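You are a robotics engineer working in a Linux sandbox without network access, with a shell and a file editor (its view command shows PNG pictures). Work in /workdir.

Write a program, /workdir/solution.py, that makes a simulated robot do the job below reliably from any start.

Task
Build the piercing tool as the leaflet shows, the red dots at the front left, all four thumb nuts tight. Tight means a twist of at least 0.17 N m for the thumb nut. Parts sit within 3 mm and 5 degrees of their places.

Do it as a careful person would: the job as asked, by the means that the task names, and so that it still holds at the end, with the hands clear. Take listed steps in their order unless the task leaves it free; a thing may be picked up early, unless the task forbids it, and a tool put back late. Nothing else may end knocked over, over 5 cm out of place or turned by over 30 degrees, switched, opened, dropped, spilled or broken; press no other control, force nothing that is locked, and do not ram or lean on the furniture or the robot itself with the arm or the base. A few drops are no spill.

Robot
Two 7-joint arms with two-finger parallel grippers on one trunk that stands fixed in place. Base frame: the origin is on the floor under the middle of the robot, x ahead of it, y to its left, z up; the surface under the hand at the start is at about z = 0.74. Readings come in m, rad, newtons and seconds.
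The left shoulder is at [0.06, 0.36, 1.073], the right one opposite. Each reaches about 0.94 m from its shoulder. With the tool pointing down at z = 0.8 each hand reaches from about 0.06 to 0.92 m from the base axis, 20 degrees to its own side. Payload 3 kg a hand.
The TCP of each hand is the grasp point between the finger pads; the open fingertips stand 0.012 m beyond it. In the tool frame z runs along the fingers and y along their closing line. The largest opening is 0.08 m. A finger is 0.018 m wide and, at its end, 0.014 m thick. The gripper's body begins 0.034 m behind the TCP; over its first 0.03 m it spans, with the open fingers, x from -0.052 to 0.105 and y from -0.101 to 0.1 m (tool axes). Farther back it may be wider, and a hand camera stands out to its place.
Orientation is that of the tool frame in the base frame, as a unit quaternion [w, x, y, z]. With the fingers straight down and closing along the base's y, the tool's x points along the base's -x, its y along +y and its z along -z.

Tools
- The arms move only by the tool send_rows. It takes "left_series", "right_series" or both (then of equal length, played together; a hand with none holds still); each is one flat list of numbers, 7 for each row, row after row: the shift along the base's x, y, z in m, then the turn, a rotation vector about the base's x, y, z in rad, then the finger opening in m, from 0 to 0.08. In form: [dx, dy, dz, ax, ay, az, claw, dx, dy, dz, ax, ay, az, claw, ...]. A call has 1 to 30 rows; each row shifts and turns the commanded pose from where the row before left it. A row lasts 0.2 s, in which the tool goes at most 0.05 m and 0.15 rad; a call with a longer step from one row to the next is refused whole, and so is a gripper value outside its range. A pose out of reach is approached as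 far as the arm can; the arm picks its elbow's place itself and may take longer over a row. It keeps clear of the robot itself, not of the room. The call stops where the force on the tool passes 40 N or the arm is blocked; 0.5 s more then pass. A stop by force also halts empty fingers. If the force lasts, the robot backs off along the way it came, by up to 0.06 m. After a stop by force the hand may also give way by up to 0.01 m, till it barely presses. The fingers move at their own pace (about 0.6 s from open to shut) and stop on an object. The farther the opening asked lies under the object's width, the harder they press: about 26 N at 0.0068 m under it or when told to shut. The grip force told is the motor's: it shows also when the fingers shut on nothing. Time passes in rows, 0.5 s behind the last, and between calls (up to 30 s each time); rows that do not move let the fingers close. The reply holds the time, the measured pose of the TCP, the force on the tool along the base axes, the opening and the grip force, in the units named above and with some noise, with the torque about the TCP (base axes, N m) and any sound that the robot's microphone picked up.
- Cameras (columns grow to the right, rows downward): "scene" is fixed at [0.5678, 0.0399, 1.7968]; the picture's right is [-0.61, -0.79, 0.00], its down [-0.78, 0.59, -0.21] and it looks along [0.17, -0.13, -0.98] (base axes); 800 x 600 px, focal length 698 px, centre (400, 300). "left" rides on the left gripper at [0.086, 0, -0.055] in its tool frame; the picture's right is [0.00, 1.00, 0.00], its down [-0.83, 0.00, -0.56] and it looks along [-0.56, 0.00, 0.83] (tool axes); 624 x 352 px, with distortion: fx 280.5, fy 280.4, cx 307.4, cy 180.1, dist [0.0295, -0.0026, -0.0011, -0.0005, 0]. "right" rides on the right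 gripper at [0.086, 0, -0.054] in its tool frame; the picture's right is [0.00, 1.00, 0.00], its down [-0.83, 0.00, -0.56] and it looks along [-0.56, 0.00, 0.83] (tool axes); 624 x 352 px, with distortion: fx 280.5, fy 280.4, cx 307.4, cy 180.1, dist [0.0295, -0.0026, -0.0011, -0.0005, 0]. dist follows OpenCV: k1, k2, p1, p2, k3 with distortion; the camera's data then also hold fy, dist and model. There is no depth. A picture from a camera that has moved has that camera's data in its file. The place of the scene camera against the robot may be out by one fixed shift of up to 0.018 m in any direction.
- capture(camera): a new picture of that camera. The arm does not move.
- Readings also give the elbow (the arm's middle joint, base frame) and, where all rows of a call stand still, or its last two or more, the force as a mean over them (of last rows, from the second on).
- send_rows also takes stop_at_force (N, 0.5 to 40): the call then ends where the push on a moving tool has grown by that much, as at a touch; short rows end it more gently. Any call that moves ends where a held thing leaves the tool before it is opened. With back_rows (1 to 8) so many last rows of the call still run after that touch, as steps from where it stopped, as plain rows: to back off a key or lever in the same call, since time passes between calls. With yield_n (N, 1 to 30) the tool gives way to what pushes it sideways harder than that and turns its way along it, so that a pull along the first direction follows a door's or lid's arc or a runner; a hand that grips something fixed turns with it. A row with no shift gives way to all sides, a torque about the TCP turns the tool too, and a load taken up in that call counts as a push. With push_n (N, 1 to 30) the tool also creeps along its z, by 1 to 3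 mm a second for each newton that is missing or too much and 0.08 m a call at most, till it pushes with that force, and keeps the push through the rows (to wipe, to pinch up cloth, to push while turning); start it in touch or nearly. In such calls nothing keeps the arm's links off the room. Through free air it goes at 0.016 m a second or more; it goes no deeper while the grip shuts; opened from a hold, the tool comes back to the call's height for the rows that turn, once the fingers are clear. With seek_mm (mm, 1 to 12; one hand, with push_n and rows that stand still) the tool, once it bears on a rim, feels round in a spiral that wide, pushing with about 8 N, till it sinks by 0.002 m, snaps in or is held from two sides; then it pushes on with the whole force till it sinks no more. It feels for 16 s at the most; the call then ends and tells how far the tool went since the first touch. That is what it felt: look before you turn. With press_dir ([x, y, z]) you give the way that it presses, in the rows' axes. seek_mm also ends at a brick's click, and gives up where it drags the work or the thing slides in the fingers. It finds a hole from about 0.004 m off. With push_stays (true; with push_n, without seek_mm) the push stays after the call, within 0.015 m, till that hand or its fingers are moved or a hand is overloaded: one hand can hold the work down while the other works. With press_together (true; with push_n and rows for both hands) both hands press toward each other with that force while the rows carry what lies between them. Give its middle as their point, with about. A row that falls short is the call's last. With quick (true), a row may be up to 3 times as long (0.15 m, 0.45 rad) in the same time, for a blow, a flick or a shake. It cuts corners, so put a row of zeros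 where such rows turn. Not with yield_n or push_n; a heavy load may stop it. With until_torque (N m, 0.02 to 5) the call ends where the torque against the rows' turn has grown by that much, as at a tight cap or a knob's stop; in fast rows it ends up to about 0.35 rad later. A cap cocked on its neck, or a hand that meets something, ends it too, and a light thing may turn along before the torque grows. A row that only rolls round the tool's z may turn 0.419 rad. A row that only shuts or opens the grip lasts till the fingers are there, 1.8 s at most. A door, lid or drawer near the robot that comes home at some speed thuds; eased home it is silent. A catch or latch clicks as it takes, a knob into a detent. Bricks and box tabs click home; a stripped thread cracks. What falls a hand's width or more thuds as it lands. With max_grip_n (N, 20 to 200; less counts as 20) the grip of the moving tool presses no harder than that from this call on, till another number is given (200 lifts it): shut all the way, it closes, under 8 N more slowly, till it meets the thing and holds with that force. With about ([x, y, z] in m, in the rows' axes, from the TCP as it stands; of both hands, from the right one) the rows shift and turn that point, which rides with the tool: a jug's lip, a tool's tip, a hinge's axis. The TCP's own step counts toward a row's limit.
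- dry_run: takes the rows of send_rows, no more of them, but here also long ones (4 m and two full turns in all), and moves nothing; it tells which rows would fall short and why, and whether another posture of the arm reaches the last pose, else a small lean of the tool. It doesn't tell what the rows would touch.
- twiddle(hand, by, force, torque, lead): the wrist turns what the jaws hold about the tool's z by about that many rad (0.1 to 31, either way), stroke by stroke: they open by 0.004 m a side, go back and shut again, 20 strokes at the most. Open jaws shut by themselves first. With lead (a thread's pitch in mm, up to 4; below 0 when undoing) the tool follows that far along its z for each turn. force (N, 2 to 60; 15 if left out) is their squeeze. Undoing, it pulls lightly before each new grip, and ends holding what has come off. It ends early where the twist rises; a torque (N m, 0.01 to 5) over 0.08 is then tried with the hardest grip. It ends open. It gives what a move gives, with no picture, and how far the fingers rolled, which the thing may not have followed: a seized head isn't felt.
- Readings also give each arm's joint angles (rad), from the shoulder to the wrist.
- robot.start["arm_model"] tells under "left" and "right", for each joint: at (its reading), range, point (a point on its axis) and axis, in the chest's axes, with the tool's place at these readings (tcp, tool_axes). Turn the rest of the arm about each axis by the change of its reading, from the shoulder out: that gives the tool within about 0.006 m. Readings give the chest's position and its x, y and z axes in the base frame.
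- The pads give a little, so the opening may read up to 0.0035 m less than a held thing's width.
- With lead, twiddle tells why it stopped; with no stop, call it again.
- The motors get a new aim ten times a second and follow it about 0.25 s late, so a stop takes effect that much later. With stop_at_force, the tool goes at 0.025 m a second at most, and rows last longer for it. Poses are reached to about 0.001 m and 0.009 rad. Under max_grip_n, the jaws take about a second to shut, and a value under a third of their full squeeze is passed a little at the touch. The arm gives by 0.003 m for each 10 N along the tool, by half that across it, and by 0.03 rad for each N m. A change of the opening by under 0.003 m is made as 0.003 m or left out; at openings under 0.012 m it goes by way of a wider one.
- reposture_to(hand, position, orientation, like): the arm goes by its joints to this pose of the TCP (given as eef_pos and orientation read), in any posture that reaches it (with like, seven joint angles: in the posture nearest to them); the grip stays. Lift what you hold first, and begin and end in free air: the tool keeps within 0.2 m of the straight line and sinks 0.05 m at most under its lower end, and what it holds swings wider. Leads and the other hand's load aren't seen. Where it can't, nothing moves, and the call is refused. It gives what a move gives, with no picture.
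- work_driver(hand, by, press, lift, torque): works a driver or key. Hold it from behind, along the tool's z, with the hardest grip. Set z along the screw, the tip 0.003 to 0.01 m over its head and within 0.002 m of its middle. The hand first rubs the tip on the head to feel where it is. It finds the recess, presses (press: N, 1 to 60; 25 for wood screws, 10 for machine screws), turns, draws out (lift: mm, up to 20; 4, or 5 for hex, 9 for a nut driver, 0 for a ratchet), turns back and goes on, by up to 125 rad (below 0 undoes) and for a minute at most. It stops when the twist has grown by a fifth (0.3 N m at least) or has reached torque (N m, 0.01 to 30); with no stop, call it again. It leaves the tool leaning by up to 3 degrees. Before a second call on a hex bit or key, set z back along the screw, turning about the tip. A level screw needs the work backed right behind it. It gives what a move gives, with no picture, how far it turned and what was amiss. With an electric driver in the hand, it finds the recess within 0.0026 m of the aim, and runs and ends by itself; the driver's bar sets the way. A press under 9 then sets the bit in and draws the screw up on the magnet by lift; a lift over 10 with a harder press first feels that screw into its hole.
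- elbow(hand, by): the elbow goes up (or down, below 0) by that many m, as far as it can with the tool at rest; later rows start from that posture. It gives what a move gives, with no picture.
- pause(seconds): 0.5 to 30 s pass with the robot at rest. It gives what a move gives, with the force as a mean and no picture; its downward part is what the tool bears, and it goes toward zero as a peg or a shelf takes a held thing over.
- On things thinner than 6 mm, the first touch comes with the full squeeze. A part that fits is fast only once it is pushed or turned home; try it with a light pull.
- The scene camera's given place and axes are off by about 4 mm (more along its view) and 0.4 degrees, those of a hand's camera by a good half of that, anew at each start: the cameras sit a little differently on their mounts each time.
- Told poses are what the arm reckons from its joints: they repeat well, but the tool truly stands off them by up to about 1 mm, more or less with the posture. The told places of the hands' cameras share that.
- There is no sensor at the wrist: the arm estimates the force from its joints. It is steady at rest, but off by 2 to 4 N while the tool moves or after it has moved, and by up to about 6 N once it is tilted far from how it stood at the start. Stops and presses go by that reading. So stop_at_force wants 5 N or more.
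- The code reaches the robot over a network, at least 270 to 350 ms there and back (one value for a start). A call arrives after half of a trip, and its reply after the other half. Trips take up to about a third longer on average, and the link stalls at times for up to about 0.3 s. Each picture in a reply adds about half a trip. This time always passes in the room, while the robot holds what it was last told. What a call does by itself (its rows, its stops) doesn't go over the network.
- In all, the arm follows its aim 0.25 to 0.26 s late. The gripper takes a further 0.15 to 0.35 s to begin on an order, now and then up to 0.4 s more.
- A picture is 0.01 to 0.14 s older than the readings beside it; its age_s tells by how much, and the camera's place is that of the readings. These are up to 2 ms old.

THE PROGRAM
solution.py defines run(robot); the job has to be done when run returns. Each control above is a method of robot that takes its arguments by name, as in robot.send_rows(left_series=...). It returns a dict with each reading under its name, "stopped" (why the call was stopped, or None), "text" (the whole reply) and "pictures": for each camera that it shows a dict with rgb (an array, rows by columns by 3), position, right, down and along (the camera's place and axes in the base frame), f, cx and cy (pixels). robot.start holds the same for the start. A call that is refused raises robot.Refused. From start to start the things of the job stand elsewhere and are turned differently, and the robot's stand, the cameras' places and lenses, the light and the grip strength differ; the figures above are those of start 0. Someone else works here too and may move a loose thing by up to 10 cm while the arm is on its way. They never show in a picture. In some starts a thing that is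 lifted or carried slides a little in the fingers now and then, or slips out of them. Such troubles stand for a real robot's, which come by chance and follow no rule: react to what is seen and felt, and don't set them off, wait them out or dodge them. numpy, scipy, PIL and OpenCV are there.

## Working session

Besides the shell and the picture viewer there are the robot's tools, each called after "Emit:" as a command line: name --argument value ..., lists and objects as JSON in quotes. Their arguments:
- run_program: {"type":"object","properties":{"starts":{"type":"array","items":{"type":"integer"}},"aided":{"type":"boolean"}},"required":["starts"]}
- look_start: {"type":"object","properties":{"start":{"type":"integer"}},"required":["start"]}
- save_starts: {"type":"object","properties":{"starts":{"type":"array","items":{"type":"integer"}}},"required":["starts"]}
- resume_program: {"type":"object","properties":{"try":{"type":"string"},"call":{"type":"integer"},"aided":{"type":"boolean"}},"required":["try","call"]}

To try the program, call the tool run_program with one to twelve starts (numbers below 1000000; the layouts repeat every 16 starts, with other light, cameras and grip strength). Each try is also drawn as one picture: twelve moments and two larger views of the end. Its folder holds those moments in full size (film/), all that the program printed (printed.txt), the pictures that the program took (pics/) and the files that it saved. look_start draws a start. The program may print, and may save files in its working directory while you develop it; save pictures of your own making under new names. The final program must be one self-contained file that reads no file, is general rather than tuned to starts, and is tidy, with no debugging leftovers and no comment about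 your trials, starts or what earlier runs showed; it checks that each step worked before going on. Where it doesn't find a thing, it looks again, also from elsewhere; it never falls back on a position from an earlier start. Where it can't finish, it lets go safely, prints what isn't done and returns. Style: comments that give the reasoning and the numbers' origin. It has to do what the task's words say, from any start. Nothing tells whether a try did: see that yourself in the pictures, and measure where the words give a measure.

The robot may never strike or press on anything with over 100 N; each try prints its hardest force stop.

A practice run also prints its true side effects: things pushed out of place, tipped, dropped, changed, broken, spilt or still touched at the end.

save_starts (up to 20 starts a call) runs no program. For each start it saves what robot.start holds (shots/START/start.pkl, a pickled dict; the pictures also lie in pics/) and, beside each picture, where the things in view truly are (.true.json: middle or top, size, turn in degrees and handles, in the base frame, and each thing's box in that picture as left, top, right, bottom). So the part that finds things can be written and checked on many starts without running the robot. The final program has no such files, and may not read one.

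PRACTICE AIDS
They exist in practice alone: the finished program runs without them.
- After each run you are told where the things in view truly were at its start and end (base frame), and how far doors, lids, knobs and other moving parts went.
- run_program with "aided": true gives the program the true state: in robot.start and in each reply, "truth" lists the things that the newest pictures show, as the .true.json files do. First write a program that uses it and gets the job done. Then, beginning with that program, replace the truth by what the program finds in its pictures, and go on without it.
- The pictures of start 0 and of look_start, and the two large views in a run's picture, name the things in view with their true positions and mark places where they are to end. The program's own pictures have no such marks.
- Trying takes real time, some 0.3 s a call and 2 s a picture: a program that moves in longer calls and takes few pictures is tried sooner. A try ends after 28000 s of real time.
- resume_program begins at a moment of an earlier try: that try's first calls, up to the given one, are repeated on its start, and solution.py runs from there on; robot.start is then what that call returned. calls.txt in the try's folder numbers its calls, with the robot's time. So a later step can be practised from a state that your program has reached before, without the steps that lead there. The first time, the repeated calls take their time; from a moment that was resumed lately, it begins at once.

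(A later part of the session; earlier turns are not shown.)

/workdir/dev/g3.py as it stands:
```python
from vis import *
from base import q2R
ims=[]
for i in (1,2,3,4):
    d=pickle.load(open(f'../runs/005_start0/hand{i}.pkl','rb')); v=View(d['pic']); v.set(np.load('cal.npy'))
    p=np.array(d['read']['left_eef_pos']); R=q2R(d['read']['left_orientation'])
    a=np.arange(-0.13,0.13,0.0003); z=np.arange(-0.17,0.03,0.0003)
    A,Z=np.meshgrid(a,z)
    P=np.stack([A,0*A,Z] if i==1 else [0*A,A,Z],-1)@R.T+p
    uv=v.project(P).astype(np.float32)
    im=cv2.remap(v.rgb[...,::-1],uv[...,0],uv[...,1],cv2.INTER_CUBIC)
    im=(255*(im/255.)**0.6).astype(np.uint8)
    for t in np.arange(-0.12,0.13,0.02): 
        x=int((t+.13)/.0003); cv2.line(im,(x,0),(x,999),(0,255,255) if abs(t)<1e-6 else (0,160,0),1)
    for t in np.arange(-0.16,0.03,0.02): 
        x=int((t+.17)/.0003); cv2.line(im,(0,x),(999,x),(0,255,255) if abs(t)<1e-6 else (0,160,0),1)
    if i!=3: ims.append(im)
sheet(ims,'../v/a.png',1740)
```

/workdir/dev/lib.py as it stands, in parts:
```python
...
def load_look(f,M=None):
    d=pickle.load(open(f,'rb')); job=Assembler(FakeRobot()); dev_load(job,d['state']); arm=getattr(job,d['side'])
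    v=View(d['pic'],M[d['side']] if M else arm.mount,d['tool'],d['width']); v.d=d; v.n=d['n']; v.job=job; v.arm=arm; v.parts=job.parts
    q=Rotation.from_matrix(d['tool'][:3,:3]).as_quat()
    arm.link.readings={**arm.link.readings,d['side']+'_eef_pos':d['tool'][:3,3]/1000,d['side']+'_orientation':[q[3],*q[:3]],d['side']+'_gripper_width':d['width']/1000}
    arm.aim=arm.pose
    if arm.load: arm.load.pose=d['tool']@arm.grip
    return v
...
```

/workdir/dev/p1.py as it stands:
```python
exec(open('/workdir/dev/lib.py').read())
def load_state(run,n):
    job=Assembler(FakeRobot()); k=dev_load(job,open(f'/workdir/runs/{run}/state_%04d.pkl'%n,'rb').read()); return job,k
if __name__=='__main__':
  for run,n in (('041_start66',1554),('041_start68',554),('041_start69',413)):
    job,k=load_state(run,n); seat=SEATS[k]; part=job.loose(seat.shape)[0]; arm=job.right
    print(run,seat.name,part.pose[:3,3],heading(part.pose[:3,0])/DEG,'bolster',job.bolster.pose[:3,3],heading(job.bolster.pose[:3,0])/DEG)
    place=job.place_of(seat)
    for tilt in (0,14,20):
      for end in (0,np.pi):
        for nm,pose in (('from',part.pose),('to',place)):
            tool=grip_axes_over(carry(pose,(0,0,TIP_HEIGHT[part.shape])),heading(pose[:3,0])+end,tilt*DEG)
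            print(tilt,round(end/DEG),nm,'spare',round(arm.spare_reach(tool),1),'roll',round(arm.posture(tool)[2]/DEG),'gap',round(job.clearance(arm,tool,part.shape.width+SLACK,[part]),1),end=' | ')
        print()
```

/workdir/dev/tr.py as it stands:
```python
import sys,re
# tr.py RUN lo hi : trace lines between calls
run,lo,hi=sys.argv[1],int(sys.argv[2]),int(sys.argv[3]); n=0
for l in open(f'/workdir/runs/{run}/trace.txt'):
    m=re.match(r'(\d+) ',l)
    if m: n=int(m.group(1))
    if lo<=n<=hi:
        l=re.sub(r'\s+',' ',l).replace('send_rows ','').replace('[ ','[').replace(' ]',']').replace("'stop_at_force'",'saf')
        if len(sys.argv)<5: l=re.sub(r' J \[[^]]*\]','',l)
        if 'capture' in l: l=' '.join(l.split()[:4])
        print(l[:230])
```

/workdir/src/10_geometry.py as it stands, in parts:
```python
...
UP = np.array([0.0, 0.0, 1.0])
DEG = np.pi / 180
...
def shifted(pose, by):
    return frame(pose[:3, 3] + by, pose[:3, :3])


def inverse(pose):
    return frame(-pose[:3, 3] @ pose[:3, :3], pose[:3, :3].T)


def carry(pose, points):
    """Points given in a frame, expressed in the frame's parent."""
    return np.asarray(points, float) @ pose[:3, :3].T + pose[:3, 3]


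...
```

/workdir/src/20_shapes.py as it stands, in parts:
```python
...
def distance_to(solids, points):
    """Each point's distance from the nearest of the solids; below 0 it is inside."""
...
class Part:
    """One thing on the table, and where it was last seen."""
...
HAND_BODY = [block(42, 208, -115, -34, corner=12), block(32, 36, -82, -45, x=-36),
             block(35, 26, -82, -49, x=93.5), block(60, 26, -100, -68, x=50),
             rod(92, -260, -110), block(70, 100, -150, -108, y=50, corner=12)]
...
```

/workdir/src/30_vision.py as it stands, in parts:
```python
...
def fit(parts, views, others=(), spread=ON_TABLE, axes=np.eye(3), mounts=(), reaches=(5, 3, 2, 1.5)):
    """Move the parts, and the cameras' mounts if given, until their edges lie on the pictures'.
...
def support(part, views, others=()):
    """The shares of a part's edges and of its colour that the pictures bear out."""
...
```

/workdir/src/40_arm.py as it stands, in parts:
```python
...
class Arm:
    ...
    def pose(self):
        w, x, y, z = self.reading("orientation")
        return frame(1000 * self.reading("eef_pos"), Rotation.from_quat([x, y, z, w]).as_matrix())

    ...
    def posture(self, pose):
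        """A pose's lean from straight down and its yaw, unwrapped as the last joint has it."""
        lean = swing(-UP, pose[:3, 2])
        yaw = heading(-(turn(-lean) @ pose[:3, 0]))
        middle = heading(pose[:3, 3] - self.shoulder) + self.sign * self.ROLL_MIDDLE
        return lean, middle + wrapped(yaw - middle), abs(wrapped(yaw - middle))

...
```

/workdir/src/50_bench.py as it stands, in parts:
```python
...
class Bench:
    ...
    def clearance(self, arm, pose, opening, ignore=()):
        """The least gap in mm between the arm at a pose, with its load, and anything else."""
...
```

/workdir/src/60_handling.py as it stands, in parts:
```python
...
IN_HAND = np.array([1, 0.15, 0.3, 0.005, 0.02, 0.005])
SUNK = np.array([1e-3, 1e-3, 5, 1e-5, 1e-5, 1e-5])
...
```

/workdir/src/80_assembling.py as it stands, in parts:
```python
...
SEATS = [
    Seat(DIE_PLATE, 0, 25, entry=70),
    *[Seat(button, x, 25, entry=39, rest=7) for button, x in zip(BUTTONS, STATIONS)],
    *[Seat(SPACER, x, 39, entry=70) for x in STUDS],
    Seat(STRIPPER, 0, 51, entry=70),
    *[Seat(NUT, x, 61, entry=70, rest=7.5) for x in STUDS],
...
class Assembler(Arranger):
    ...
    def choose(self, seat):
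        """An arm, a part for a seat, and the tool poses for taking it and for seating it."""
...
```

```bash
cd /workdir && for f in runs/04[14]*/trace.txt; do awk -v f=$f '/^# take/{t=$0} /grip change/{ s=$0; gsub(/[\[\]]/," ",s); split(s,a," "); if (a[6]>1.5||a[6]<-1.5||a[4]>2||a[4]<-2||a[8]>2||a[8]<-2) print substr(f,6,11), substr(t,8,32), $0}' $f; done | cut -c1-150
```

```text
041_start67 ['right', 'thumb nut', ''] real  #   grip change [-0.1   0.1   2.45] [ 0.04 -0.52  0.  ]
041_start67 ['right', 'die plate', ''] real  #   grip change [-0.54  0.06 -1.55] [-0.04 -0.59  0.13]
041_start69 ['right', 'die plate', ''] real  #   grip change [0.61 0.19 2.81] [ 0.03  1.28 -0.02]
041_start71 ['right', 'punch holder', ''] re #   grip change [ 5.39  0.37 -0.44] [-0.14  4.42  0.11]
041_start71 ['right', 'punch holder', ''] re #   grip change [13.78 -0.24 -4.08] [ 0.24  6.72 -0.03]
041_start71 ['right', 'punch holder', ''] re #   grip change [2.65 0.03 1.44] [ 0.03  4.51 -0.07]
041_start71 ['right', 'punch holder', ''] re #   grip change [ 2.42  0.13 -0.33] [-0.13  0.14 -0.01]
041_start71 ['right', 'punch holder', ''] re #   grip change [ 0.54 -0.   -1.65] [ 0.01  0.07 -0.11]
041_start71 ['right', 'punch holder', ''] re #   grip change [ 2.04  0.13 -0.87] [-0.03  3.57 -0.14]
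041_start71 ['right', 'punch holder', ''] re #   grip change [ 4.94  0.07 -4.03] [0.1  0.12 0.33]
041_start71 ['right', 'punch holder', ''] re #   grip change [7.63 0.2  1.86] [-0.16  5.5   0.02]
041_start71 ['right', 'punch holder', ''] re #   grip change [ 2.12  0.02 -1.36] [-0.06  0.37 -0.28]
041_start71 ['right', 'punch holder', ''] re #   grip change [ 1.17 -0.02 -0.26] [ 0.    4.39 -0.12]
041_start71 ['right', 'punch holder', ''] re #   grip change [4.34 0.03 0.07] [0.08 3.15 0.17]
041_start71 ['right', 'punch holder', ''] re #   grip change [ 8.38 -0.02 -3.67] [-0.    2.44 -0.23]
041_start71 ['right', 'punch holder', ''] re #   grip change [ 2.3   0.07 -2.65] [-0.1   0.5   0.04]
041_start71 ['right', 'punch holder', ''] re #   grip change [-2.5   0.41  0.78] [-0.31  0.29  0.05]
041_start71 ['right', 'punch holder', ''] re #   grip change [2.47 0.14 1.78] [-0.1   1.04  0.37]
041_start71 ['right', 'punch holder', ''] re #   grip change [10.49  0.14 -2.22] [-0.27  6.54 -0.07]
041_start71 ['right', 'punch holder', ''] re #   grip change [-1.02  0.13 -1.75] [-0.05 -1.62  0.49]
041_start71 ['right', 'punch holder', ''] re #   grip change [ 3.76 -0.05 -1.81] [0.08 1.81 0.4 ]
041_start71 ['right', 'punch holder', ''] re #   grip change [ 1.37 -0.11 -1.88] [ 0.25  0.39 -0.16]
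041_start71 ['right', 'punch holder', ''] re #   grip change [ 8.22  0.2  -4.92] [-0.05  3.02  0.45]
041_start71 ['right', 'punch holder', ''] re #   grip change [ 1.94 -0.24  2.84] [ 0.06  3.71 -0.45]
041_start71 ['right', 'punch holder', ''] re #   grip change [ 1.54 -0.06 -2.09] [ 0.09  0.17 -0.05]
044_start69 ['right', 'stripper plate', '']  #   grip change [-0.54  0.46  2.27] [ 0.07  0.37 -0.15]
044_start77 ['left', 'die spring', ''] real  #   grip change [-0.15  0.17  1.82] [0.17 0.26 0.04]
044_start77 ['right', 'punch holder', ''] re #   grip change [-0.16 -0.12  5.58] [-0.02  0.45 -0.02]
```

```bash
cd /workdir && python3 dev/tr.py 044_start78 541 558; grep -n SETBACK runs/044_start78/trace.txt | cut -c1-150
```

```text
541 1078.1 r 3 [0. 0. 15.] 0.0 -> [614.5 -72. 774.8] F [0.8, 1.1, -2.4] w 23.6 35.0 
542 1079.8 r 4 [0. 0. 81.6] 0.0 -> [614.7 -72.3 856.5] F [0.0, -0.3, -2.3] w 23.6 35.0 
543 1083.8 r 16 [89.48 96.91 0.] 0.0 -> [705.4 24.9 855.9] F [-1.9, 1.2, -0.8] w 23.6 34.7 
544 1085.1 r 2 [-1.65 -0. -19.] 0.0 -> [702.6 25.4 837.3] F [-0.1, -0.7, 0.4] w 23.6 35.2 
545 1085.1 capture r
# measure_grip ['right', ''] real 1052 
# support thumb nut [0.66 0.94] [703.6 24.74 817.3] 
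# grip change [0.83 -0.05 0.1] [-0. -0.49 -0.] 
# sight_tool [''] real 1052 
# support bolster [0.63 0.18] [704.67 -29.9 739.55] 
546 1086.8 r 1 [-1.11 -2.02 -2.38] 0.0 -> [702. 23.4 835.2] F [0.1, -2.7, -1.8] w 23.6 34.7 
547 1087.8 r 1 [0.64 -0.52 -2.68] 0.0 -> [702.3 22.6 832.5] F [-1.8, 1.2, 0.7] w 23.6 34.7 
548 1089.3 r 4 [0. 0. -7.5] 0.0 {saf: 6} -> [702.5 23.4 831.] F [-1.2, 1.0, 0.4] w 23.5 34.9 stopped in row 3 (right hand): the force on the tool changed by as much as was asked; the commanded pose now l 
549 1093.8 r 1 [0. 0. 0.] 0.0 {'push_n': 8, 'seek_mm': 2.5, 'press_dir': [0, 0, -1]} -> [702.4 23.3 830.8] F [0.0, -0.1, -0.4] w 23.5 35.3 stopped in row 1 (right hand): it sank and bears again, or is held from two sides; the comm
550 1095.4 r 3 [0. 0. -5.78] 0.0 {saf: 6} -> [702.5 23.3 830.7] F [0.6, -0.6, 0.1] w 23.5 34.5 stopped in row 3 (right hand): the force on the tool changed by as much as was asked; the commanded pose now l 
551 1100.0 r 1 [0. 0. 0.] 0.0 {'push_n': 8, 'seek_mm': 2.5, 'press_dir': [0, 0, -1]} -> [702.5 23.3 830.6] F [0.1, 0.8, -0.2] w 23.5 35.1 stopped in row 1 (right hand): it sank and bears again, or is held from two sides; the comma
552 1101.3 r 2 [0.14 -0.42 5.92] 0.0 {saf: 15} -> [702.6 23.3 830.7] F [5.0, 3.2, -10.8] w 23.5 34.8 
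553 1102.5 r 2 [0. 0. 30.47] 0.0 -> [702.2 23.1 867.1] F [-0.7, -0.5, -1.0] w 0.0 26.7 stopped in row 2 (right hand): the held thing left the tool; the commanded pose is now the measured one 
# SETBACK the right arm did not get to its goal (stopped in row 2 (right hand): the held thing left the tool; the commanded pose is now the measured one) 
# let_go ['left'] real 1077 
554 1103.9 l 1 [0. 0. 0.] 37.9 -> [399.2 450.7 1051.8] F [1.1, -1.9, 1.3] w 37.9 0.0 
555 1105.1 l 1 [0. 0. 0.] 37.9 -> [399.1 450.7 1051.8] F [1.1, -1.9, 1.4] w 37.9 0.0 
# let_go ['right'] real 1078 
556 1106.4 r 1 [0. 0. 0.] 10.0 -> [702.3 23.1 867.1] F [-1.1, 0.6, -0.7] w 10.0 0.1 
557 1108.2 r 5 [0. 0. 32.9] 10.0 -> [702.1 23.6 900.5] F [0.7, -1.5, -0.7] w 10.0 0.0 
558 1114.0 reposture_to l 1 [0. 0. 0.] 0.0 {'like': [0.222, 0.066, 0.106, 2.073, -0.009, 1.004, 0.332], 'position': [0.3992, 0.4507, 1.0518], 'orientation': [0.0, 0.003, 1.0, 0.003]} -> [398.9 450.7 1051.4] F [-1.7, -1.6, 2.5] w 3
549:# SETBACK the small die button does not show on its seat
965:# SETBACK the right arm did not get to its goal (stopped in row 2 (right hand): the held thing left the tool; the commanded pose is now the measur
```

```bash
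cd /workdir && grep STOP runs/044_start75/printed.txt; grep -h "setback" runs/044_start75/printed.txt | cut -c1-200
```

```text
STOP 686 stopped in row 7 (right hand): the force on the tool passed its limit at 54 N (the readings are from after the
STOP 742 stopped in row 5 (right hand): the force on the tool passed its limit at 61 N (the readings are from after the
setback: the right arm did not get to its goal (stopped in row 7 (right hand): the force on the tool passed its limit at 54 N (the readings are from after the stop); the commanded pose is now the meas
setback: the right arm did not get to its goal (stopped in row 5 (right hand): the force on the tool passed its limit at 61 N (the readings are from after the stop); the commanded pose is now the meas
```

```bash
cd /workdir && cat > dev/g2.py <<'E'
exec(open('/workdir/dev/lib.py').read())
import re
# all measure_grip looks of round parts: support as function of sinking
for f in sorted(glob.glob('/workdir/runs/04[14]*/trace.txt')):
    run=f.split('/')[-2]; L=open(f).read().split('\n')
    for i,l in enumerate(L):
        if l.startswith('# measure_grip'):
            n=int(L[i-1].split()[0]); v=load_look(f'/workdir/runs/{run}/look_%04d.pkl'%n); arm=v.arm; part=arm.load
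            if not part.shape.round: continue
            others=[p for p in v.parts if p is not part]
            closing=arm.pose[:3,1]; was_up = part.pose[:3, :3] @ arm.origin[2, :3]
            axes = np.column_stack([np.cross(closing, was_up), closing, was_up])
            res=[]
            for s in (0,2,4,6,8):
                t=Part(part.shape,shifted(part.pose,-s*UP))
                fit([t],[v],others,IN_HAND*(1,1,1 if s==0 else 2,1,1,1),axes,reaches=(4,3,2,1.5))
                res.append((*support(t,[v],others),t.pose[2,3]-part.pose[2,3],(t.pose[:3,3]-part.pose[:3,3])@axes[:,0]))
            res=np.array(res); b=res[:,0].argmax()
            if b or res[0,0]<0.4: print(run,n,part.name,'e',res[:,0],'p',res[[0,b],1],'dz',round(res[b,2],1),'dx',res[[0,b],3],flush=True)
            else: print('ok',part.name,res[0,0].round(2),file=open('/tmp/ok.txt','a'))
E
rm -f /tmp/ok.txt; python3 dev/g2.py > /tmp/g2.txt; wc -l /tmp/ok.txt /tmp/g2.txt; head -70 /tmp/g2.txt
```

```text
  262 /tmp/ok.txt
   80 /tmp/g2.txt
  342 total
041_start64 138 thumb nut e [0.47 0.49 0.1  0.12 0.15] p [0.91 0.91] dz -1.1 dx [-0.16  1.5 ]
041_start64 177 thumb nut e [0.38 0.11 0.13 0.2  0.18] p [0.89 0.89] dz 0.1 dx [0.4 0.4]
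041_start64 283 small die button e [0.53 0.55 0.44 0.42 0.27] p [0.81 0.85] dz -1.7 dx [-0.86  0.71]
041_start64 643 thumb nut e [0.6  0.64 0.14 0.19 0.35] p [0.89 0.92] dz -0.9 dx [0.27 1.74]
041_start65 164 thumb nut e [0.44 0.45 0.14 0.14 0.14] p [0.89 0.94] dz -1.5 dx [-0.59  0.99]
041_start65 296 small die button e [0.33 0.28 0.18 0.09 0.19] p [0.81 0.81] dz 0.1 dx [0.61 0.61]
041_start65 493 small die button e [0.04 0.24 0.15 0.   0.  ] p [0.32 0.32] dz -2.2 dx [ 0.01 -0.53]
041_start65 650 spacer e [0.42 0.59 0.21 0.03 0.08] p [0.89 0.89] dz -1.6 dx [-0.09  1.16]
041_start65 758 thumb nut e [0.67 0.69 0.23 0.29 0.26] p [0.88 0.91] dz -0.9 dx [0.35 1.82]
041_start65 883 small punch e [0.33 0.27 0.27 0.2  0.25] p [0.86 0.86] dz 0.0 dx [-0.31 -0.31]
041_start65 1008 thumb nut e [0.53 0.61 0.05 0.18 0.31] p [0.94 0.94] dz -1.2 dx [0.25 1.32]
041_start66 62 medium die button e [0.55 0.55 0.13 0.22 0.1 ] p [0.4 0.4] dz -1.4 dx [-0.46  1.18]
041_start66 142 spacer e [0.46 0.47 0.22 0.08 0.12] p [0.88 0.88] dz -1.7 dx [-0.43  0.83]
041_start66 418 spacer e [0.46 0.58 0.26 0.12 0.09] p [0.88 0.89] dz -1.5 dx [-0.    1.31]
041_start66 594 die spring e [0.59 0.59 0.38 0.34 0.36] p [0.84 0.84] dz -1.0 dx [0.44 1.75]
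041_start67 78 thumb nut e [0.6  0.65 0.16 0.17 0.1 ] p [0.89 0.94] dz -1.0 dx [0.1  1.58]
041_start67 97 thumb nut e [0.23 0.61 0.6  0.1  0.23] p [0.77 0.89] dz -2.1 dx [-1.   -0.34]
041_start67 865 thumb nut e [0.49 0.51 0.08 0.19 0.31] p [0.94 0.94] dz -1.1 dx [0.28 1.63]
041_start68 374 spacer e [0.39 0.27 0.14 0.12 0.12] p [0.88 0.88] dz -0.0 dx [-0.28 -0.28]
041_start68 430 thumb nut e [0.63 0.63 0.14 0.17 0.29] p [0.92 0.95] dz -1.0 dx [0.35 1.76]
041_start68 481 thumb nut e [0.73 0.74 0.21 0.23 0.28] p [0.91 0.95] dz -1.0 dx [0.24 1.72]
041_start69 61 large die button e [0.58 0.6  0.28 0.15 0.27] p [0.76 0.78] dz -1.4 dx [0.26 1.48]
041_start70 170 spacer e [0.47 0.7  0.21 0.14 0.11] p [0.88 0.88] dz -1.6 dx [-0.15  1.25]
041_start70 430 medium die button e [0.46 0.48 0.27 0.27 0.27] p [0.87 0.87] dz -1.5 dx [0.09 1.27]
041_start70 526 spacer e [0.37 0.4  0.17 0.25 0.31] p [0.88 0.88] dz -1.4 dx [0.54 1.47]
041_start70 613 thumb nut e [0.63 0.63 0.24 0.3  0.26] p [0.89 0.94] dz -0.8 dx [0.49 1.81]
041_start70 807 thumb nut e [0.48 0.72 0.1  0.31 0.31] p [0.94 0.94] dz -1.3 dx [0.19 1.38]
041_start71 134 spacer e [0.48 0.69 0.23 0.13 0.09] p [0.89 0.89] dz -1.5 dx [-0.02  1.31]
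041_start71 258 small die button e [0.61 0.61 0.19 0.13 0.15] p [0.58 0.54] dz -1.2 dx [-0.08  1.39]
041_start71 389 spacer e [0.38 0.18 0.14 0.19 0.44] p [0.88 0.22] dz -8.7 dx [ 0.5  -1.69]
041_start71 475 thumb nut e [0.65 0.66 0.11 0.17 0.43] p [0.94 0.94] dz -1.1 dx [-0.07  1.49]
044_start66 59 medium die button e [0.55 0.56 0.24 0.11 0.1 ] p [0.21 0.27] dz -1.2 dx [-0.02  1.47]
044_start66 136 spacer e [0.5  0.59 0.22 0.08 0.13] p [0.88 0.89] dz -1.7 dx [0.03 1.07]
044_start66 413 spacer e [0.57 0.59 0.2  0.02 0.1 ] p [0.88 0.89] dz -1.6 dx [-0.02  1.11]
044_start66 435 spacer e [0.39 0.26 0.2  0.1  0.08] p [0.88 0.88] dz -0.1 dx [-0.18 -0.18]
044_start66 524 thumb nut e [0.43 0.59 0.08 0.17 0.36] p [0.88 0.94] dz -1.1 dx [0.41 1.36]
044_start66 783 thumb nut e [0.47 0.48 0.08 0.22 0.35] p [0.94 0.94] dz -1.3 dx [-0.26  1.24]
044_start68 87 thumb nut e [0.65 0.7  0.09 0.26 0.32] p [0.94 0.94] dz -1.3 dx [-0.38  1.3 ]
044_start68 106 thumb nut e [0.71 0.72 0.09 0.17 0.26] p [0.94 0.95] dz -1.1 dx [0.02 1.5 ]
044_start68 711 thumb nut e [0.53 0.54 0.09 0.24 0.36] p [0.94 0.94] dz -1.3 dx [-0.46  1.12]
044_start68 757 thumb nut e [0.58 0.61 0.11 0.17 0.23] p [0.94 0.94] dz -1.2 dx [-0.26  1.36]
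044_start69 170 thumb nut e [0.69 0.72 0.17 0.2  0.24] p [0.92 0.95] dz -1.1 dx [-0.05  1.5 ]
044_start69 190 spacer e [0.52 0.72 0.22 0.09 0.21] p [0.88 0.89] dz -1.7 dx [-0.07  1.07]
044_start69 398 small die button e [0.34 0.18 0.12 0.17 0.2 ] p [0.42 0.42] dz 0.0 dx [0.04 0.04]
044_start69 588 spacer e [0.45 0.62 0.37 0.27 0.13] p [0.88 0.88] dz -1.9 dx [-0.63  0.7 ]
044_start69 626 thumb nut e [0.61 0.65 0.22 0.25 0.28] p [0.86 0.95] dz -0.9 dx [0.36 1.8 ]
044_start69 677 thumb nut e [0.6  0.6  0.2  0.21 0.24] p [0.89 0.89] dz -0.9 dx [0.34 1.79]
044_start69 763 die spring e [0.48 0.74 0.52 0.49 0.48] p [0.79 0.84] dz -2.1 dx [-1.01  1.62]
044_start69 1013 thumb nut e [0.42 0.47 0.03 0.25 0.21] p [0.92 0.94] dz -1.2 dx [0.04 1.3 ]
044_start71 135 spacer e [0.51 0.66 0.23 0.18 0.08] p [0.83 0.89] dz -1.5 dx [-0.21  1.24]
044_start71 261 small die button e [0.35 0.19 0.21 0.27 0.18] p [0.42 0.42] dz 0.1 dx [0.62 0.62]
044_start71 373 spacer e [0.45 0.66 0.26 0.13 0.26] p [0.88 0.89] dz -1.5 dx [0.08 1.31]
044_start71 392 spacer e [0.49 0.63 0.22 0.14 0.18] p [0.89 0.89] dz -1.5 dx [0.43 1.4 ]
044_start71 717 thumb nut e [0.4  0.64 0.14 0.2  0.31] p [0.89 0.95] dz -1.5 dx [-0.43  0.87]
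044_start72 60 small die button e [0.38 0.27 0.2  0.23 0.19] p [0.52 0.52] dz 0.0 dx [0.21 0.21]
044_start72 387 spacer e [0.38 0.21 0.14 0.16 0.15] p [0.87 0.87] dz 0.1 dx [0.66 0.66]
044_start72 611 medium punch e [0.33 0.37 0.33 0.19 0.32] p [0.67 0.69] dz -1.8 dx [-0.63  0.06]
044_start73 165 thumb nut e [0.69 0.7  0.13 0.23 0.28] p [0.94 0.94] dz -1.1 dx [0.   1.54]
044_start74 101 thumb nut e [0.59 0.64 0.15 0.15 0.29] p [0.88 0.94] dz -1.1 dx [-0.09  1.45]
044_start74 121 spacer e [0.32 0.17 0.14 0.14 0.19] p [0.89 0.89] dz 0.1 dx [1.11 1.11]
044_start74 368 spacer e [0.29 0.2  0.2  0.1  0.22] p [0.89 0.89] dz 0.1 dx [0.45 0.45]
044_start74 646 large punch e [0.29 0.18 0.12 0.13 0.25] p [0.95 0.95] dz 0.2 dx [0.52 0.52]
044_start75 407 thumb nut e [0.66 0.7  0.26 0.21 0.26] p [0.95 0.95] dz -1.0 dx [0.24 1.67]
044_start76 254 thumb nut e [0.43 0.49 0.3  0.29 0.11] p [0.94 0.94] dz -0.5 dx [-0.28 -0.42]
044_start76 276 spacer e [0.56 0.67 0.24 0.32 0.2 ] p [0.5  0.56] dz -1.7 dx [-0.27  1.12]
044_start77 150 thumb nut e [0.65 0.65 0.09 0.26 0.22] p [0.94 0.94] dz -1.4 dx [-0.78  1.03]
044_start77 209 spacer e [0.47 0.7  0.16 0.2  0.11] p [0.06 0.  ] dz -1.5 dx [-0.09  1.35]
044_start77 551 thumb nut e [0.5  0.53 0.11 0.27 0.26] p [0.87 0.92] dz -1.2 dx [-0.03  1.39]
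044_start77 621 die spring e [0.51 0.56 0.38 0.31 0.36] p [0.84 0.84] dz -1.9 dx [-2.07 -0.08]
044_start78 507 spacer e [0.56 0.59 0.16 0.17 0.05] p [0.88 0.88] dz -1.3 dx [-0.26  1.26]
```

```bash
cd /workdir && tail -10 /tmp/g2.txt; python3 - <<'E'
s=open('/workdir/dev/g2.py').read()
i=s.index("            res=[]")
s=s[:i]+'''            res=[]
            for s in (0,3,6):
                t=Part(part.shape,shifted(part.pose,-s*UP))
                fit([t],[v],others,SUNK,reaches=(7,5,3,2,1.5))
                res.append((*support(t,[v],others),t.pose[2,3]-part.pose[2,3]))
            res=np.array(res); b=(res[:,0]+res[:,1]/2).argmax()
            if res[b,2]<-1.2 or b!=res[:,0].argmax() and abs(res[res[:,0].argmax(),2])>1.2: print(run,n,part.name,'e',res[:,0],'p',res[:,1],'dz',res[:,2],b,flush=True)
'''
open('/workdir/dev/g3.py','w').write(s)
E
python3 dev/g3.py
```

```text
044_start78 545 thumb nut e [0.66 0.71 0.09 0.17 0.3 ] p [0.94 0.94] dz -1.4 dx [-0.83  0.94]
044_start78 889 small punch e [0.35 0.29 0.15 0.3  0.3 ] p [0.81 0.81] dz 0.0 dx [0.48 0.48]
044_start78 1011 thumb nut e [0.57 0.62 0.2  0.19 0.28] p [0.94 0.95] dz -1.1 dx [-0.01  1.53]
044_start79 375 spacer e [0.56 0.64 0.22 0.01 0.1 ] p [0.88 0.89] dz -1.7 dx [-0.31  0.94]
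044_start79 496 thumb nut e [0.54 0.54 0.21 0.15 0.28] p [0.94 0.95] dz -0.9 dx [0.52 1.9 ]
044_start79 546 thumb nut e [0.17 0.09 0.54 0.46 0.37] p [0.29 0.88] dz -4.5 dx [ 0.49 -0.51]
044_start79 559 thumb nut e [0.   0.08 0.04 0.05 0.08] p [0.   0.33] dz -8.0 dx [-0. -0.]
044_start79 844 die spring e [0.42 0.8  0.66 0.55 0.51] p [0.5 0.9] dz -2.3 dx [-0.38 -0.53]
044_start79 1144 die spring e [0.72 0.77 0.38 0.5  0.41] p [0.79 0.79] dz -1.2 dx [-0.95  0.42]
044_start79 1171 die spring e [0.64 0.73 0.43 0.45 0.48] p [0.79 0.79] dz -1.7 dx [-1.84  0.14]
041_start65 493 small die button e [0.24 0.24 0.24] p [0.32 0.32 0.32] dz [-2.87 -2.84 -2.84] 0
041_start65 519 small die button e [0.2  0.29 0.36] p [0.92 0.92 0.92] dz [-1.52 -4.59 -7.14] 2
041_start66 102 large die button e [0.35 0.37 0.37] p [0.67 0.67 0.67] dz [-1.37 -1.38 -1.4 ] 1
041_start67 97 thumb nut e [0.48 0.48 0.23] p [0.95 0.95 0.82] dz [-2.48 -2.48 -8.09] 0
041_start67 674 die spring e [0.4  0.28 0.25] p [0.53 0.88 0.65] dz [ 0.28 -3.7  -6.25] 1
044_start69 763 die spring e [0.43 0.43 0.35] p [0.79 0.79 0.67] dz [-1.67 -1.67 -8.18] 0
044_start71 530 die spring e [0.5  0.54 0.35] p [0.71 0.76 0.64] dz [-0.16 -2.49 -5.33] 1
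044_start72 250 small die button e [0.32 0.26 0.21] p [0.62 0.81 0.77] dz [ 0.69 -2.31 -5.77] 1
044_start72 527 die spring e [0.43 0.5  0.43] p [0.79 0.5  0.74] dz [ 0.9  -3.87 -5.35] 0
044_start72 631 large punch e [0.37 0.37 0.38] p [0.69 0.69 0.56] dz [ -0.67  -0.67 -10.74] 0
044_start77 621 die spring e [0.39 0.39 0.25] p [0.79 0.79 0.6 ] dz [-1.79 -1.79 -8.04] 0
044_start78 805 die spring e [0.56 0.51 0.55] p [0.48 0.55 0.73] dz [ 0.64 -4.52 -6.18] 2
044_start79 546 thumb nut e [0.16 0.36 0.38] p [0.29 0.88 0.88] dz [ 0.4  -4.87 -4.89] 2
044_start79 559 thumb nut e [0.12 0.08 0.1 ] p [0. 0. 0.] dz [-1.67 -1.74 -7.44] 0
044_start79 844 die spring e [0.31 0.54 0.59] p [0.55 0.8  0.9 ] dz [ 0.81 -3.29 -3.64] 2
044_start79 951 die spring e [0.41 0.32 0.36] p [0.61 0.84 0.85] dz [ 1.05 -3.03 -5.67] 2
044_start79 1062 die spring e [0.59 0.48 0.53] p [0.29 0.52 0.64] dz [ 0.16 -3.23 -6.04] 2
```

```bash
cd /workdir && python3 dev/tr.py 044_start75 680 688 J | cut -c1-260; python3 dev/tr.py 044_start75 738 743 J| cut -c1-260;  python3 dev/tr.py 044_start75 792 800| cut -c1-200; ls runs/044_start75 | grep state | tr '\n' ' '
```

```text
680 1514.8 twiddle r 1 [0. 0. 0.] 0.0 {'by': 0.7, 'force': 60, 'torque': 0.18} -> [703.6 12.2 879.3] F [0.5, 2.1, -0.1] w 37.6 0.1 J [0.5 0.8 0.1 1.3 -0.1 1. -1.9] the twist at the wrist rose to the torque asked for {'fingers roll
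681 1515.9 r 1 [0.64 -0.37 0.5] 37.6 -> [704.2 11.5 879.6] F [0.7, 2.6, -0.4] w 37.6 0.0 J [0.5 0.8 0.1 1.3 -0.1 1. -1.9] 
682 1524.5 r 28 [0. 0. 0.] 32.0 -> [704.4 11.5 880.3] F [1.5, 1.2, 0.7] w 32.1 0.0 J [0.5 0.8 0.1 1.3 -0.1 1. -1.9] 
683 1526.2 r 4 [0. 0. 25.] 32.0 -> [704. 11.6 904.8] F [1.6, 1.9, -0.7] w 32.1 0.1 J [0.5 0.8 0.1 1.3 -0.1 1. -1.9] 
684 1526.2 capture r
# shows_on ['upper left thumb nut', '', ''] real 1634 
# support thumb nut [0.75 0.95] [704.01 11.46 859.11] 
# seen True 
# install ['upper right thumb nut'] real 1634 
# choose ['upper right thumb nut'] real 1634 
# free ['thumb nut'] real 1634 
# take ['right', 'thumb nut', ''] real 1635 
685 1533.8 r 28 [-27.15 -205.64 -21.8] 80.0 -> [676.6 -192.7 883.] F [0.7, 2.4, 0.4] w 79.8 0.0 J [0.5 0.6 -0.4 1.7 0.6 1.1 0.8] 
686 1535.9 r 7 [0. 0. -75.35] 80.0 -> [679.7 -192.8 845.5] F [-0.1, -0.1, 2.9] w 79.6 0.1 J [0.5 0.7 -0.3 1.8 0.7 1. 0.7] stopped in row 7 (right hand): the force on the tool passed its limit at 54 N (the readings are from after t
# SETBACK the right arm did not get to its goal (stopped in row 7 (right hand): the force on the tool passed its limit at 54 N (the readings are from after the stop); the commanded pose is now the measured one) 
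# let_go ['left'] real 1643 
687 1537.3 l 1 [0. 0. 0.] 36.6 -> [398.7 449.8 1049.9] F [-0.8, 1.4, 0.2] w 36.7 0.0 J [-0.1 -0.6 -0.1 2.7 -0.1 1. -0.2] 
688 1538.3 l 1 [0. 0. 0.] 36.6 -> [398.7 449.8 1049.9] F [-0.9, 1.3, 0.1] w 36.7 0.1 J [-0.1 -0.6 -0.1 2.7 -0.1 1. -0.2] 
# let_go ['right'] real 1660 
738 1623.9 l 1 [0.38 1.7 0.09] 80.0 -> [792. 161.6 932.] F [0.4, -1.2, 0.8] w 79.8 0.1 J [-0.2 0.8 0.6 1.5 -0.9 0.7 -2.1] 
739 1623.9 capture l
# install ['upper right thumb nut'] real 1736 
# choose ['upper right thumb nut'] real 1736 
# free ['thumb nut'] real 1736 
# take ['right', 'thumb nut', ''] real 1736 
740 1652.7 l 24 [-392.38 288.3 118.21] 80.0 -> [399.1 449.6 1049.3] F [-0.2, 1.7, 0.2] w 79.8 0.0 J [-0.7 -0.7 0.5 2.7 0.3 1.1 -0.5] 
741 1655.6 r 10 [277.03 256.13 -187.] 80.0 -> [675.6 -192.8 862.5] F [1.0, -0.6, -0.6] w 79.8 0.0 J [-0.3 0.7 0.6 1.8 -0. 0.9 1.2] 
742 1657.2 r 5 [1.43 -1.07 -54.85] 80.0 -> [678.9 -193.3 845.5] F [1.4, -0.4, 2.1] w 79.8 0.4 J [-0.3 0.7 0.6 1.8 -0. 0.8 1.2] stopped in row 5 (right hand): the force on the tool passed its limit at 61 N (the readings are from af
# SETBACK the right arm did not get to its goal (stopped in row 5 (right hand): the force on the tool passed its limit at 61 N (the readings are from after the stop); the commanded pose is now the measured one) 
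# let_go ['left'] real 1754 
743 1658.5 l 1 [0. 0. 0.] 80.0 -> [398.9 448.9 1049.2] F [-0.5, 1.5, 0.1] w 79.8 0.0 J [-0.7 -0.7 0.5 2.7 0.3 1.1 -0.5] 
792 1738.4 l 5 [123.73 -156.47 0.] 80.0 -> [795.2 107.5 932.] F [-1.0, 0.4, -0.3] w 79.8 0.1 
793 1738.4 capture l
# install ['upper right thumb nut'] real 1854 
# choose ['upper right thumb nut'] real 1854 
# free ['thumb nut'] real 1854 
# take ['right', 'thumb nut', ''] real 1854 
794 1768.5 l 29 [-395.57 341.89 118.21] 80.0 -> [400.4 449.2 1051.] F [-0.1, 0.5, 0.0] w 79.8 0.1 
795 1771.3 r 10 [277.07 255.81 -187.] 80.0 -> [677.9 -195.4 864.3] F [1.8, 0.5, 0.0] w 79.8 0.1 
796 1773.2 r 5 [-0.83 1.21 -56.65] 80.0 -> [677.7 -194. 807.3] F [0.9, 0.3, 1.4] w 79.8 0.1 
797 1773.2 capture r
# support thumb nut [0.88 0.95] [677.46 -194.5 740.] 
798 1776.0 r 1 [0. 0. 0.] 35.0 -> [677. -193.3 807.8] F [2.2, -0.2, 0.6] w 35.3 0.2 
799 1779.4 r 13 [0.4 -0.31 -45.] 35.0 {saf: 10} -> [677.9 -193.6 762.6] F [2.6, 0.8, -0.1] w 35.3 0.0 
800 1780.5 r 1 [-0.44 -0.9 0.05] 35.0 -> [677.3 -194.5 762.8] F [3.0, 0.6, -1.0] w 35.3 0.0 
state_0050.pkl state_0144.pkl state_0174.pkl state_0222.pkl state_0246.pkl state_0262.pkl state_0281.pkl state_0296.pkl state_0315.pkl state_0333.pkl state_0352.pkl state_0374.pkl state_0396.pkl state_0415.pkl state_0444.pkl state_0465.pkl state_0494.pkl state_0513.pkl state_0532.pkl state_0559.pkl state_0577.pkl state_0596.pkl state_0614.pkl state_0635.pkl state_0657.pkl state_0684.pkl state_0739.pkl state_0793.pkl state_0835.pkl 
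```

```bash
cd /workdir && cat > /tmp/a.py <<'E'
__name__='x'
exec(open('/workdir/dev/p1.py').read())
class Stop(Exception): pass
for n in (684,739,793):
    job,k=load_state('044_start75',n)
    def take(arm,part,tool):
        print(n,'bolster',job.bolster.pose[:3,3],'nut',part.middle,'tool',tool[:3,3],'lean',arm.posture(tool)[0]/DEG,'yaw',arm.posture(tool)[1]/DEG)
        cloud=job.bolster.skin
        for h in range(0,120,10):
            p=shifted(tool,UP*h); loc=carry(inverse(p),cloud)
            print('  h',h,round(p[2,3]),[round(job.clearance(arm,p,o,[part]),1) for o in (80,55,35)],'body',[round(distance_to([s],loc).min()) for s in HAND_BODY])
        raise Stop
    job.take=take
    try: job.choose(SEATS[k])
    except Stop: pass
E
python3 /tmp/a.py | sed 's/np.float64//g'
```

```text
684 bolster [702.25 -40.13 740.  ] nut [ 677.08 -193.81  747.5 ] tool [ 677.08 -193.81  762.65] lean [17.32 10.   -0.  ] yaw -59.99999999999999
  h 0 763 [(-0.7), (3.8), (9.1)] body [12, 62, 14, 10, 45, 39]
  h 10 773 [(-1.0), (3.8), (8.3)] body [8, 61, 16, 18, 52, 48]
  h 20 783 [(4.9), (4.9), (4.9)] body [5, 58, 21, 26, 59, 55]
  h 30 793 [(3.9), (3.9), (3.9)] body [4, 58, 29, 35, 67, 64]
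  h 40 803 [(4.1), (4.1), (4.1)] body [4, 58, 37, 42, 76, 73]
  h 50 813 [(5.6), (7.2), (11.4)] body [12, 58, 44, 50, 85, 82]
  h 60 823 [(3.2), (7.1), (11.4)] body [22, 61, 52, 58, 94, 91]
  h 70 833 [(-0.0), (6.0), (11.2)] body [29, 64, 61, 67, 103, 100]
  h 80 843 [(0.1), (6.0), (11.2)] body [37, 69, 70, 76, 112, 110]
  h 90 853 [(4.0), (7.3), (12.0)] body [45, 75, 79, 84, 121, 119]
  h 100 863 [(13.3), (14.3), (15.0)] body [55, 82, 87, 93, 131, 129]
  h 110 873 [(15.0), (15.0), (15.0)] body [64, 89, 96, 102, 140, 138]
739 bolster [701.96 -40.03 740.  ] nut [ 677.03 -193.87  747.5 ] tool [ 677.03 -193.87  762.65] lean [17.32 10.   -0.  ] yaw -59.99999999999999
  h 0 763 [(-1.1), (4.0), (9.3)] body [12, 63, 14, 9, 45, 40]
  h 10 773 [(-1.1), (4.0), (8.6)] body [9, 61, 16, 18, 52, 48]
  h 20 783 [(5.2), (5.2), (5.2)] body [5, 59, 21, 26, 59, 56]
  h 30 793 [(4.2), (4.2), (4.2)] body [4, 58, 29, 35, 67, 64]
  h 40 803 [(4.4), (4.4), (4.4)] body [4, 58, 36, 42, 76, 73]
  h 50 813 [(5.9), (7.4), (11.5)] body [12, 59, 44, 50, 85, 82]
  h 60 823 [(3.5), (7.4), (11.5)] body [22, 61, 52, 58, 94, 91]
  h 70 833 [(0.3), (6.2), (11.4)] body [29, 64, 60, 67, 103, 100]
  h 80 843 [(0.4), (6.2), (11.4)] body [37, 69, 69, 76, 112, 110]
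  h 90 853 [(4.0), (7.5), (12.2)] body [46, 75, 79, 84, 121, 119]
  h 100 863 [(13.4), (14.5), (15.0)] body [55, 82, 87, 93, 131, 129]
  h 110 873 [(15.0), (15.0), (15.0)] body [64, 89, 96, 102, 140, 138]
793 bolster [702.09 -40.37 740.  ] nut [ 677.07 -194.19  747.5 ] tool [ 677.07 -194.19  762.65] lean [17.32 10.   -0.  ] yaw -60.00000000000001
  h 0 763 [(-0.9), (4.0), (9.3)] body [12, 63, 14, 10, 45, 40]
  h 10 773 [(-0.9), (4.0), (8.5)] body [9, 61, 16, 18, 52, 48]
  h 20 783 [(5.1), (5.1), (5.1)] body [5, 59, 21, 26, 59, 56]
  h 30 793 [(4.1), (4.1), (4.1)] body [4, 58, 29, 35, 67, 64]
  h 40 803 [(4.3), (4.3), (4.3)] body [4, 58, 37, 42, 76, 73]
  h 50 813 [(5.8), (7.4), (11.5)] body [12, 59, 44, 50, 85, 82]
  h 60 823 [(3.4), (7.3), (11.5)] body [22, 61, 52, 58, 94, 91]
  h 70 833 [(0.2), (6.2), (11.4)] body [29, 64, 60, 67, 103, 100]
  h 80 843 [(0.4), (6.1), (11.4)] body [37, 69, 70, 76, 112, 110]
  h 90 853 [(4.0), (7.4), (12.1)] body [46, 75, 79, 84, 121, 119]
  h 100 863 [(13.4), (14.5), (15.0)] body [55, 82, 87, 93, 131, 129]
  h 110 873 [(15.0), (15.0), (15.0)] body [64, 89, 96, 102, 140, 138]
```

```bash
cd /workdir && grep STOP runs/04[14]*/printed.txt | cut -c1-130; for r in 044_start79; do n=$(grep -m1 STOP runs/$r/printed.txt | cut -d' ' -f2); python3 dev/tr.py $r $((n-18)) $((n+30)) J | grep -v "^#  *support\|capture" | cut -c1-200; done
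```

```text
runs/041_start66/printed.txt:STOP 1188 stopped in row 8 (right hand): the force on the tool passed its limit at 40 N (the readings
runs/041_start70/printed.txt:STOP 228 stopped in row 8 (right hand): the force on the tool passed its limit at 40 N (the readings 
runs/044_start75/printed.txt:STOP 686 stopped in row 7 (right hand): the force on the tool passed its limit at 54 N (the readings 
runs/044_start75/printed.txt:STOP 742 stopped in row 5 (right hand): the force on the tool passed its limit at 61 N (the readings 
runs/044_start79/printed.txt:STOP 179 stopped in row 4 (right hand): the force on the tool passed its limit at 40 N (the readings 
runs/044_start79/printed.txt:STOP 189 stopped in row 4 (right hand): the force on the tool passed its limit at 40 N (the readings 
runs/044_start79/printed.txt:STOP 199 stopped in row 5 (right hand): the force on the tool passed its limit at 40 N (the readings 
161 302.9 l 13 [-284.1 392.5 181.] 80.0 -> [400.7 450.3 1050.] F [0.6, -0.2, 0.6] w 79.9 0.1 J [-0.1 -0.6 -0.1 2.7 -0.1 1. -0.2] 
162 306.7 r 14 [346.75 319.94 -181.] 80.0 -> [745.2 -128.8 867.9] F [0.2, -0.5, -2.2] w 79.9 0.1 J [-0. 0.8 0.4 1.4 -0.4 1. -1.2] 
163 307.7 r 1 [1.55 -1.26 1.1] 80.0 -> [746.8 -130.1 869.] F [0.0, -1.3, -1.9] w 79.9 0.0 J [-0. 0.8 0.4 1.4 -0.4 1. -1.2] 
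165 311.1 r 10 [-0.44 0.83 -45.] 36.0 {saf: 10} -> [746.1 -129. 823.6] F [1.5, 0.3, 0.2] w 36.4 0.1 J [0. 0.9 0.4 1.4 -0.4 0.9 -1.2] 
166 312.5 r 1 [0. 0. 0.] 0.0 -> [746.2 -129. 823.9] F [1.9, 0.5, 0.3] w 18.7 41.8 J [0. 0.9 0.4 1.4 -0.4 0.9 -1.2] 
167 317.7 r 22 [-64.57 -9.03 0.] 0.0 -> [689.6 -146.1 825.9] F [16.5, -10.8, -0.2] w 19.1 42.3 J [-0.1 0.7 0.4 1.7 -0.4 0.8 -1.1] 
168 319.1 r 3 [7.86 -7.84 -0.] 0.0 -> [689.6 -146.1 825.9] F [-4.0, -0.8, 2.8] w 19.1 42.0 J [-0.1 0.7 0.4 1.7 -0.4 0.8 -1.1] 
169 320.9 r 1 [0. 0. 0.] 36.0 -> [689.5 -146.1 825.8] F [1.2, 0.5, -1.8] w 36.0 0.0 J [-0.1 0.7 0.4 1.7 -0.4 0.8 -1.1] 
170 322.6 r 5 [0. 0. 45.] 36.0 -> [690. -145.9 868.7] F [-0.6, 0.5, -2.0] w 36.0 0.0 J [-0.1 0.7 0.5 1.7 -0.4 0.8 -1.2] 
171 324.6 r 1 [0. 0. 0.] 80.0 -> [690.8 -145.4 869.] F [0.9, 1.1, -1.3] w 79.9 0.0 J [-0.1 0.7 0.5 1.7 -0.4 0.8 -1.2] 
# pull_pillar ['', ''] real 455 
173 328.5 r 1 [0. 0. 10.] 80.0 -> [690.7 -145.4 879.1] F [-0.1, 1.4, -2.5] w 79.9 0.0 J [-0.1 0.6 0.5 1.7 -0.4 0.8 -1.2] 
174 333.7 r 22 [-16.96 193.97 0.] 80.0 -> [673.1 47.7 879.1] F [1.9, 1.0, -2.5] w 79.9 0.0 J [0.6 0.8 -0. 1.4 0. 1. 1.6] 
175 334.7 r 1 [0. -0. -10.] 80.0 -> [673.2 48. 869.3] F [0.2, 0.3, 0.0] w 79.9 0.1 J [0.6 0.8 -0. 1.4 0. 1. 1.6] 
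177 338.1 r 10 [-0.2 -0.42 -45.] 36.0 {saf: 10} -> [673.3 48.1 824.4] F [0.1, -0.2, 0.2] w 36.4 0.1 J [0.6 0.9 -0. 1.4 0. 0.9 1.6] 
178 339.5 r 1 [0. 0. 0.] 0.0 -> [672.6 47.6 824.] F [-2.1, -2.5, -0.5] w 15.8 41.5 J [0.6 0.9 -0. 1.4 0. 0.9 1.6] 
179 341.0 r 10 [24.95 14.56 0.] 0.0 -> [673.7 48.3 823.7] F [-3.2, -3.8, -1.0] w 15.8 41.4 J [0.6 0.9 -0. 1.4 0. 0.9 1.6] stopped in row 4 (right hand): the force on the tool passed its limit at 40 N 
180 342.0 r 1 [0. 0. 0.3] 0.0 -> [673.7 48.3 823.7] F [-2.5, -3.3, 0.2] w 15.8 42.2 J [0.6 0.9 -0. 1.4 0. 0.9 1.6] 
181 344.2 r 1 [0. 0. 0.] 36.0 -> [673.7 48.3 823.7] F [0.8, -0.9, -1.1] w 36.0 0.0 J [0.6 0.9 -0. 1.4 0. 0.9 1.6] 
182 346.0 r 5 [0. 0. 45.] 36.0 -> [674.3 48.6 868.7] F [-0.1, -1.0, -3.0] w 36.0 0.1 J [0.6 0.8 -0. 1.4 0. 1. 1.6] 
183 348.1 r 1 [0. 0. 0.] 80.0 -> [674.4 48.6 868.5] F [-0.1, -1.0, -2.9] w 79.9 0.0 J [0.6 0.8 -0. 1.4 0. 1. 1.6] 
# pull_pillar ['', ''] real 470 
185 351.9 r 1 [-0.18 -0.35 -0.] 80.0 -> [674.4 48.6 868.5] F [-0.6, -1.0, -2.7] w 79.9 0.1 J [0.6 0.8 -0. 1.4 0. 1. 1.6] 
187 355.4 r 10 [0.27 -0.16 -45.] 36.0 {saf: 10} -> [673.8 48.4 823.4] F [1.0, 0.9, -1.9] w 35.6 0.1 J [0.6 0.9 -0. 1.4 0. 0.9 1.6] 
188 356.8 r 1 [0. 0. 0.] 0.0 -> [673.5 48.2 823.5] F [-0.3, 0.0, -1.8] w 15.8 42.0 J [0.6 0.9 -0. 1.4 0. 0.9 1.6] 
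189 358.3 r 10 [24.06 14.67 0.] 0.0 -> [675.4 49. 823.] F [-0.6, -0.3, -1.5] w 15.8 42.6 J [0.6 0.9 -0. 1.3 0. 0.9 1.6] stopped in row 4 (right hand): the force on the tool passed its limit at 40 N (t
190 359.3 r 1 [0. 0. 1.] 0.0 -> [675.4 49. 822.9] F [-2.5, -1.2, -1.3] w 15.8 41.7 J [0.6 0.9 -0. 1.3 0. 0.9 1.6] 
191 360.7 r 1 [0. 0. 0.] 36.0 -> [675.9 49.1 823.8] F [-0.2, 0.2, -0.2] w 36.0 0.0 J [0.6 0.9 -0. 1.3 0. 0.9 1.6] 
192 362.5 r 5 [0. 0. 45.] 36.0 -> [675.8 49.1 868.8] F [-0.4, -0.9, -3.9] w 36.0 0.1 J [0.6 0.8 -0. 1.3 0. 1. 1.6] 
193 364.1 r 1 [0. 0. 0.] 80.0 -> [675.8 49.1 868.6] F [-0.5, -0.9, -3.7] w 79.9 0.1 J [0.6 0.8 -0. 1.3 0. 1. 1.6] 
# pull_pillar ['', ''] real 481 
195 367.8 r 1 [0.16 -0.09 0.] 80.0 -> [675.9 49.1 868.6] F [-0.2, -1.0, -3.7] w 79.9 0.0 J [0.6 0.8 -0. 1.3 0. 1. 1.6] 
197 371.3 r 10 [-0.03 -0.15 -45.] 36.0 {saf: 10} -> [676.5 49.2 823.3] F [-0.3, -0.7, -0.8] w 35.6 0.1 J [0.6 0.9 -0. 1.3 0. 0.9 1.6] 
198 372.7 r 1 [0. 0. 0.] 0.0 -> [675.5 49. 823.3] F [-2.5, -3.4, 0.5] w 15.8 41.9 J [0.6 0.9 -0. 1.3 0. 0.9 1.6] 
199 374.3 r 9 [22.02 13.86 0.] 0.0 -> [678.5 50.2 822.7] F [-1.0, -2.3, -0.4] w 15.8 41.9 J [0.6 0.9 -0. 1.3 0. 0.9 1.6] stopped in row 5 (right hand): the force on the tool passed its limit at 40 N (
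200 375.3 r 1 [0. 0. 1.3] 0.0 -> [678.5 50.2 822.7] F [0.0, -1.2, -0.5] w 15.8 42.2 J [0.6 0.9 -0. 1.3 0. 0.9 1.6] 
201 376.7 r 1 [0. 0. 0.] 36.0 -> [678.4 50.2 823.8] F [-0.6, -0.8, -0.9] w 36.0 0.2 J [0.6 0.9 -0. 1.3 0. 0.9 1.6] 
202 378.5 r 5 [0. 0. 45.] 36.0 -> [678.3 50.1 869.1] F [0.3, 0.0, -2.5] w 36.0 0.1 J [0.6 0.8 -0. 1.3 0. 1. 1.6] 
203 379.9 r 1 [0. 0. 0.] 80.0 -> [678.7 50.5 868.9] F [0.3, -0.7, -1.9] w 79.9 0.1 J [0.6 0.8 -0. 1.3 0. 1. 1.6] 
# bring_stand [] real 498 
# install ['die plate'] real 498 
# choose ['die plate'] real 498 
# free ['die plate'] real 498 
# bring_plate ['die plate'] real 498 
205 389.8 r 30 [196.44 -335.78 -23.64] 80.0 -> [873.8 -286.3 844.5] F [1.2, 0.6, -2.0] w 79.9 0.1 J [-0.2 1.1 0.5 1.2 -0.7 0.7 -2.4] 
206 391.4 r 3 [19.64 -33.58 -2.36] 80.0 -> [892.6 -319.7 842.] F [0.2, 0.8, -2.2] w 79.9 0.0 J [-0.3 1.2 0.6 1.1 -0.7 0.7 -2.8] 
207 393.0 r 4 [1.98 0.54 -43.65] 80.0 -> [895.2 -318.7 798.6] F [0.9, -0.7, 0.1] w 79.9 0.1 J [-0.3 1.3 0.5 1. -0.7 0.7 -2.9] 
209 395.1 r 4 [0. 0. -24.] 0.0 -> [895. -319. 774.7] F [1.0, 1.7, 0.9] w 0.0 33.1 J [-0.2 1.3 0.5 0.9 -0.7 0.7 -2.9] 
```

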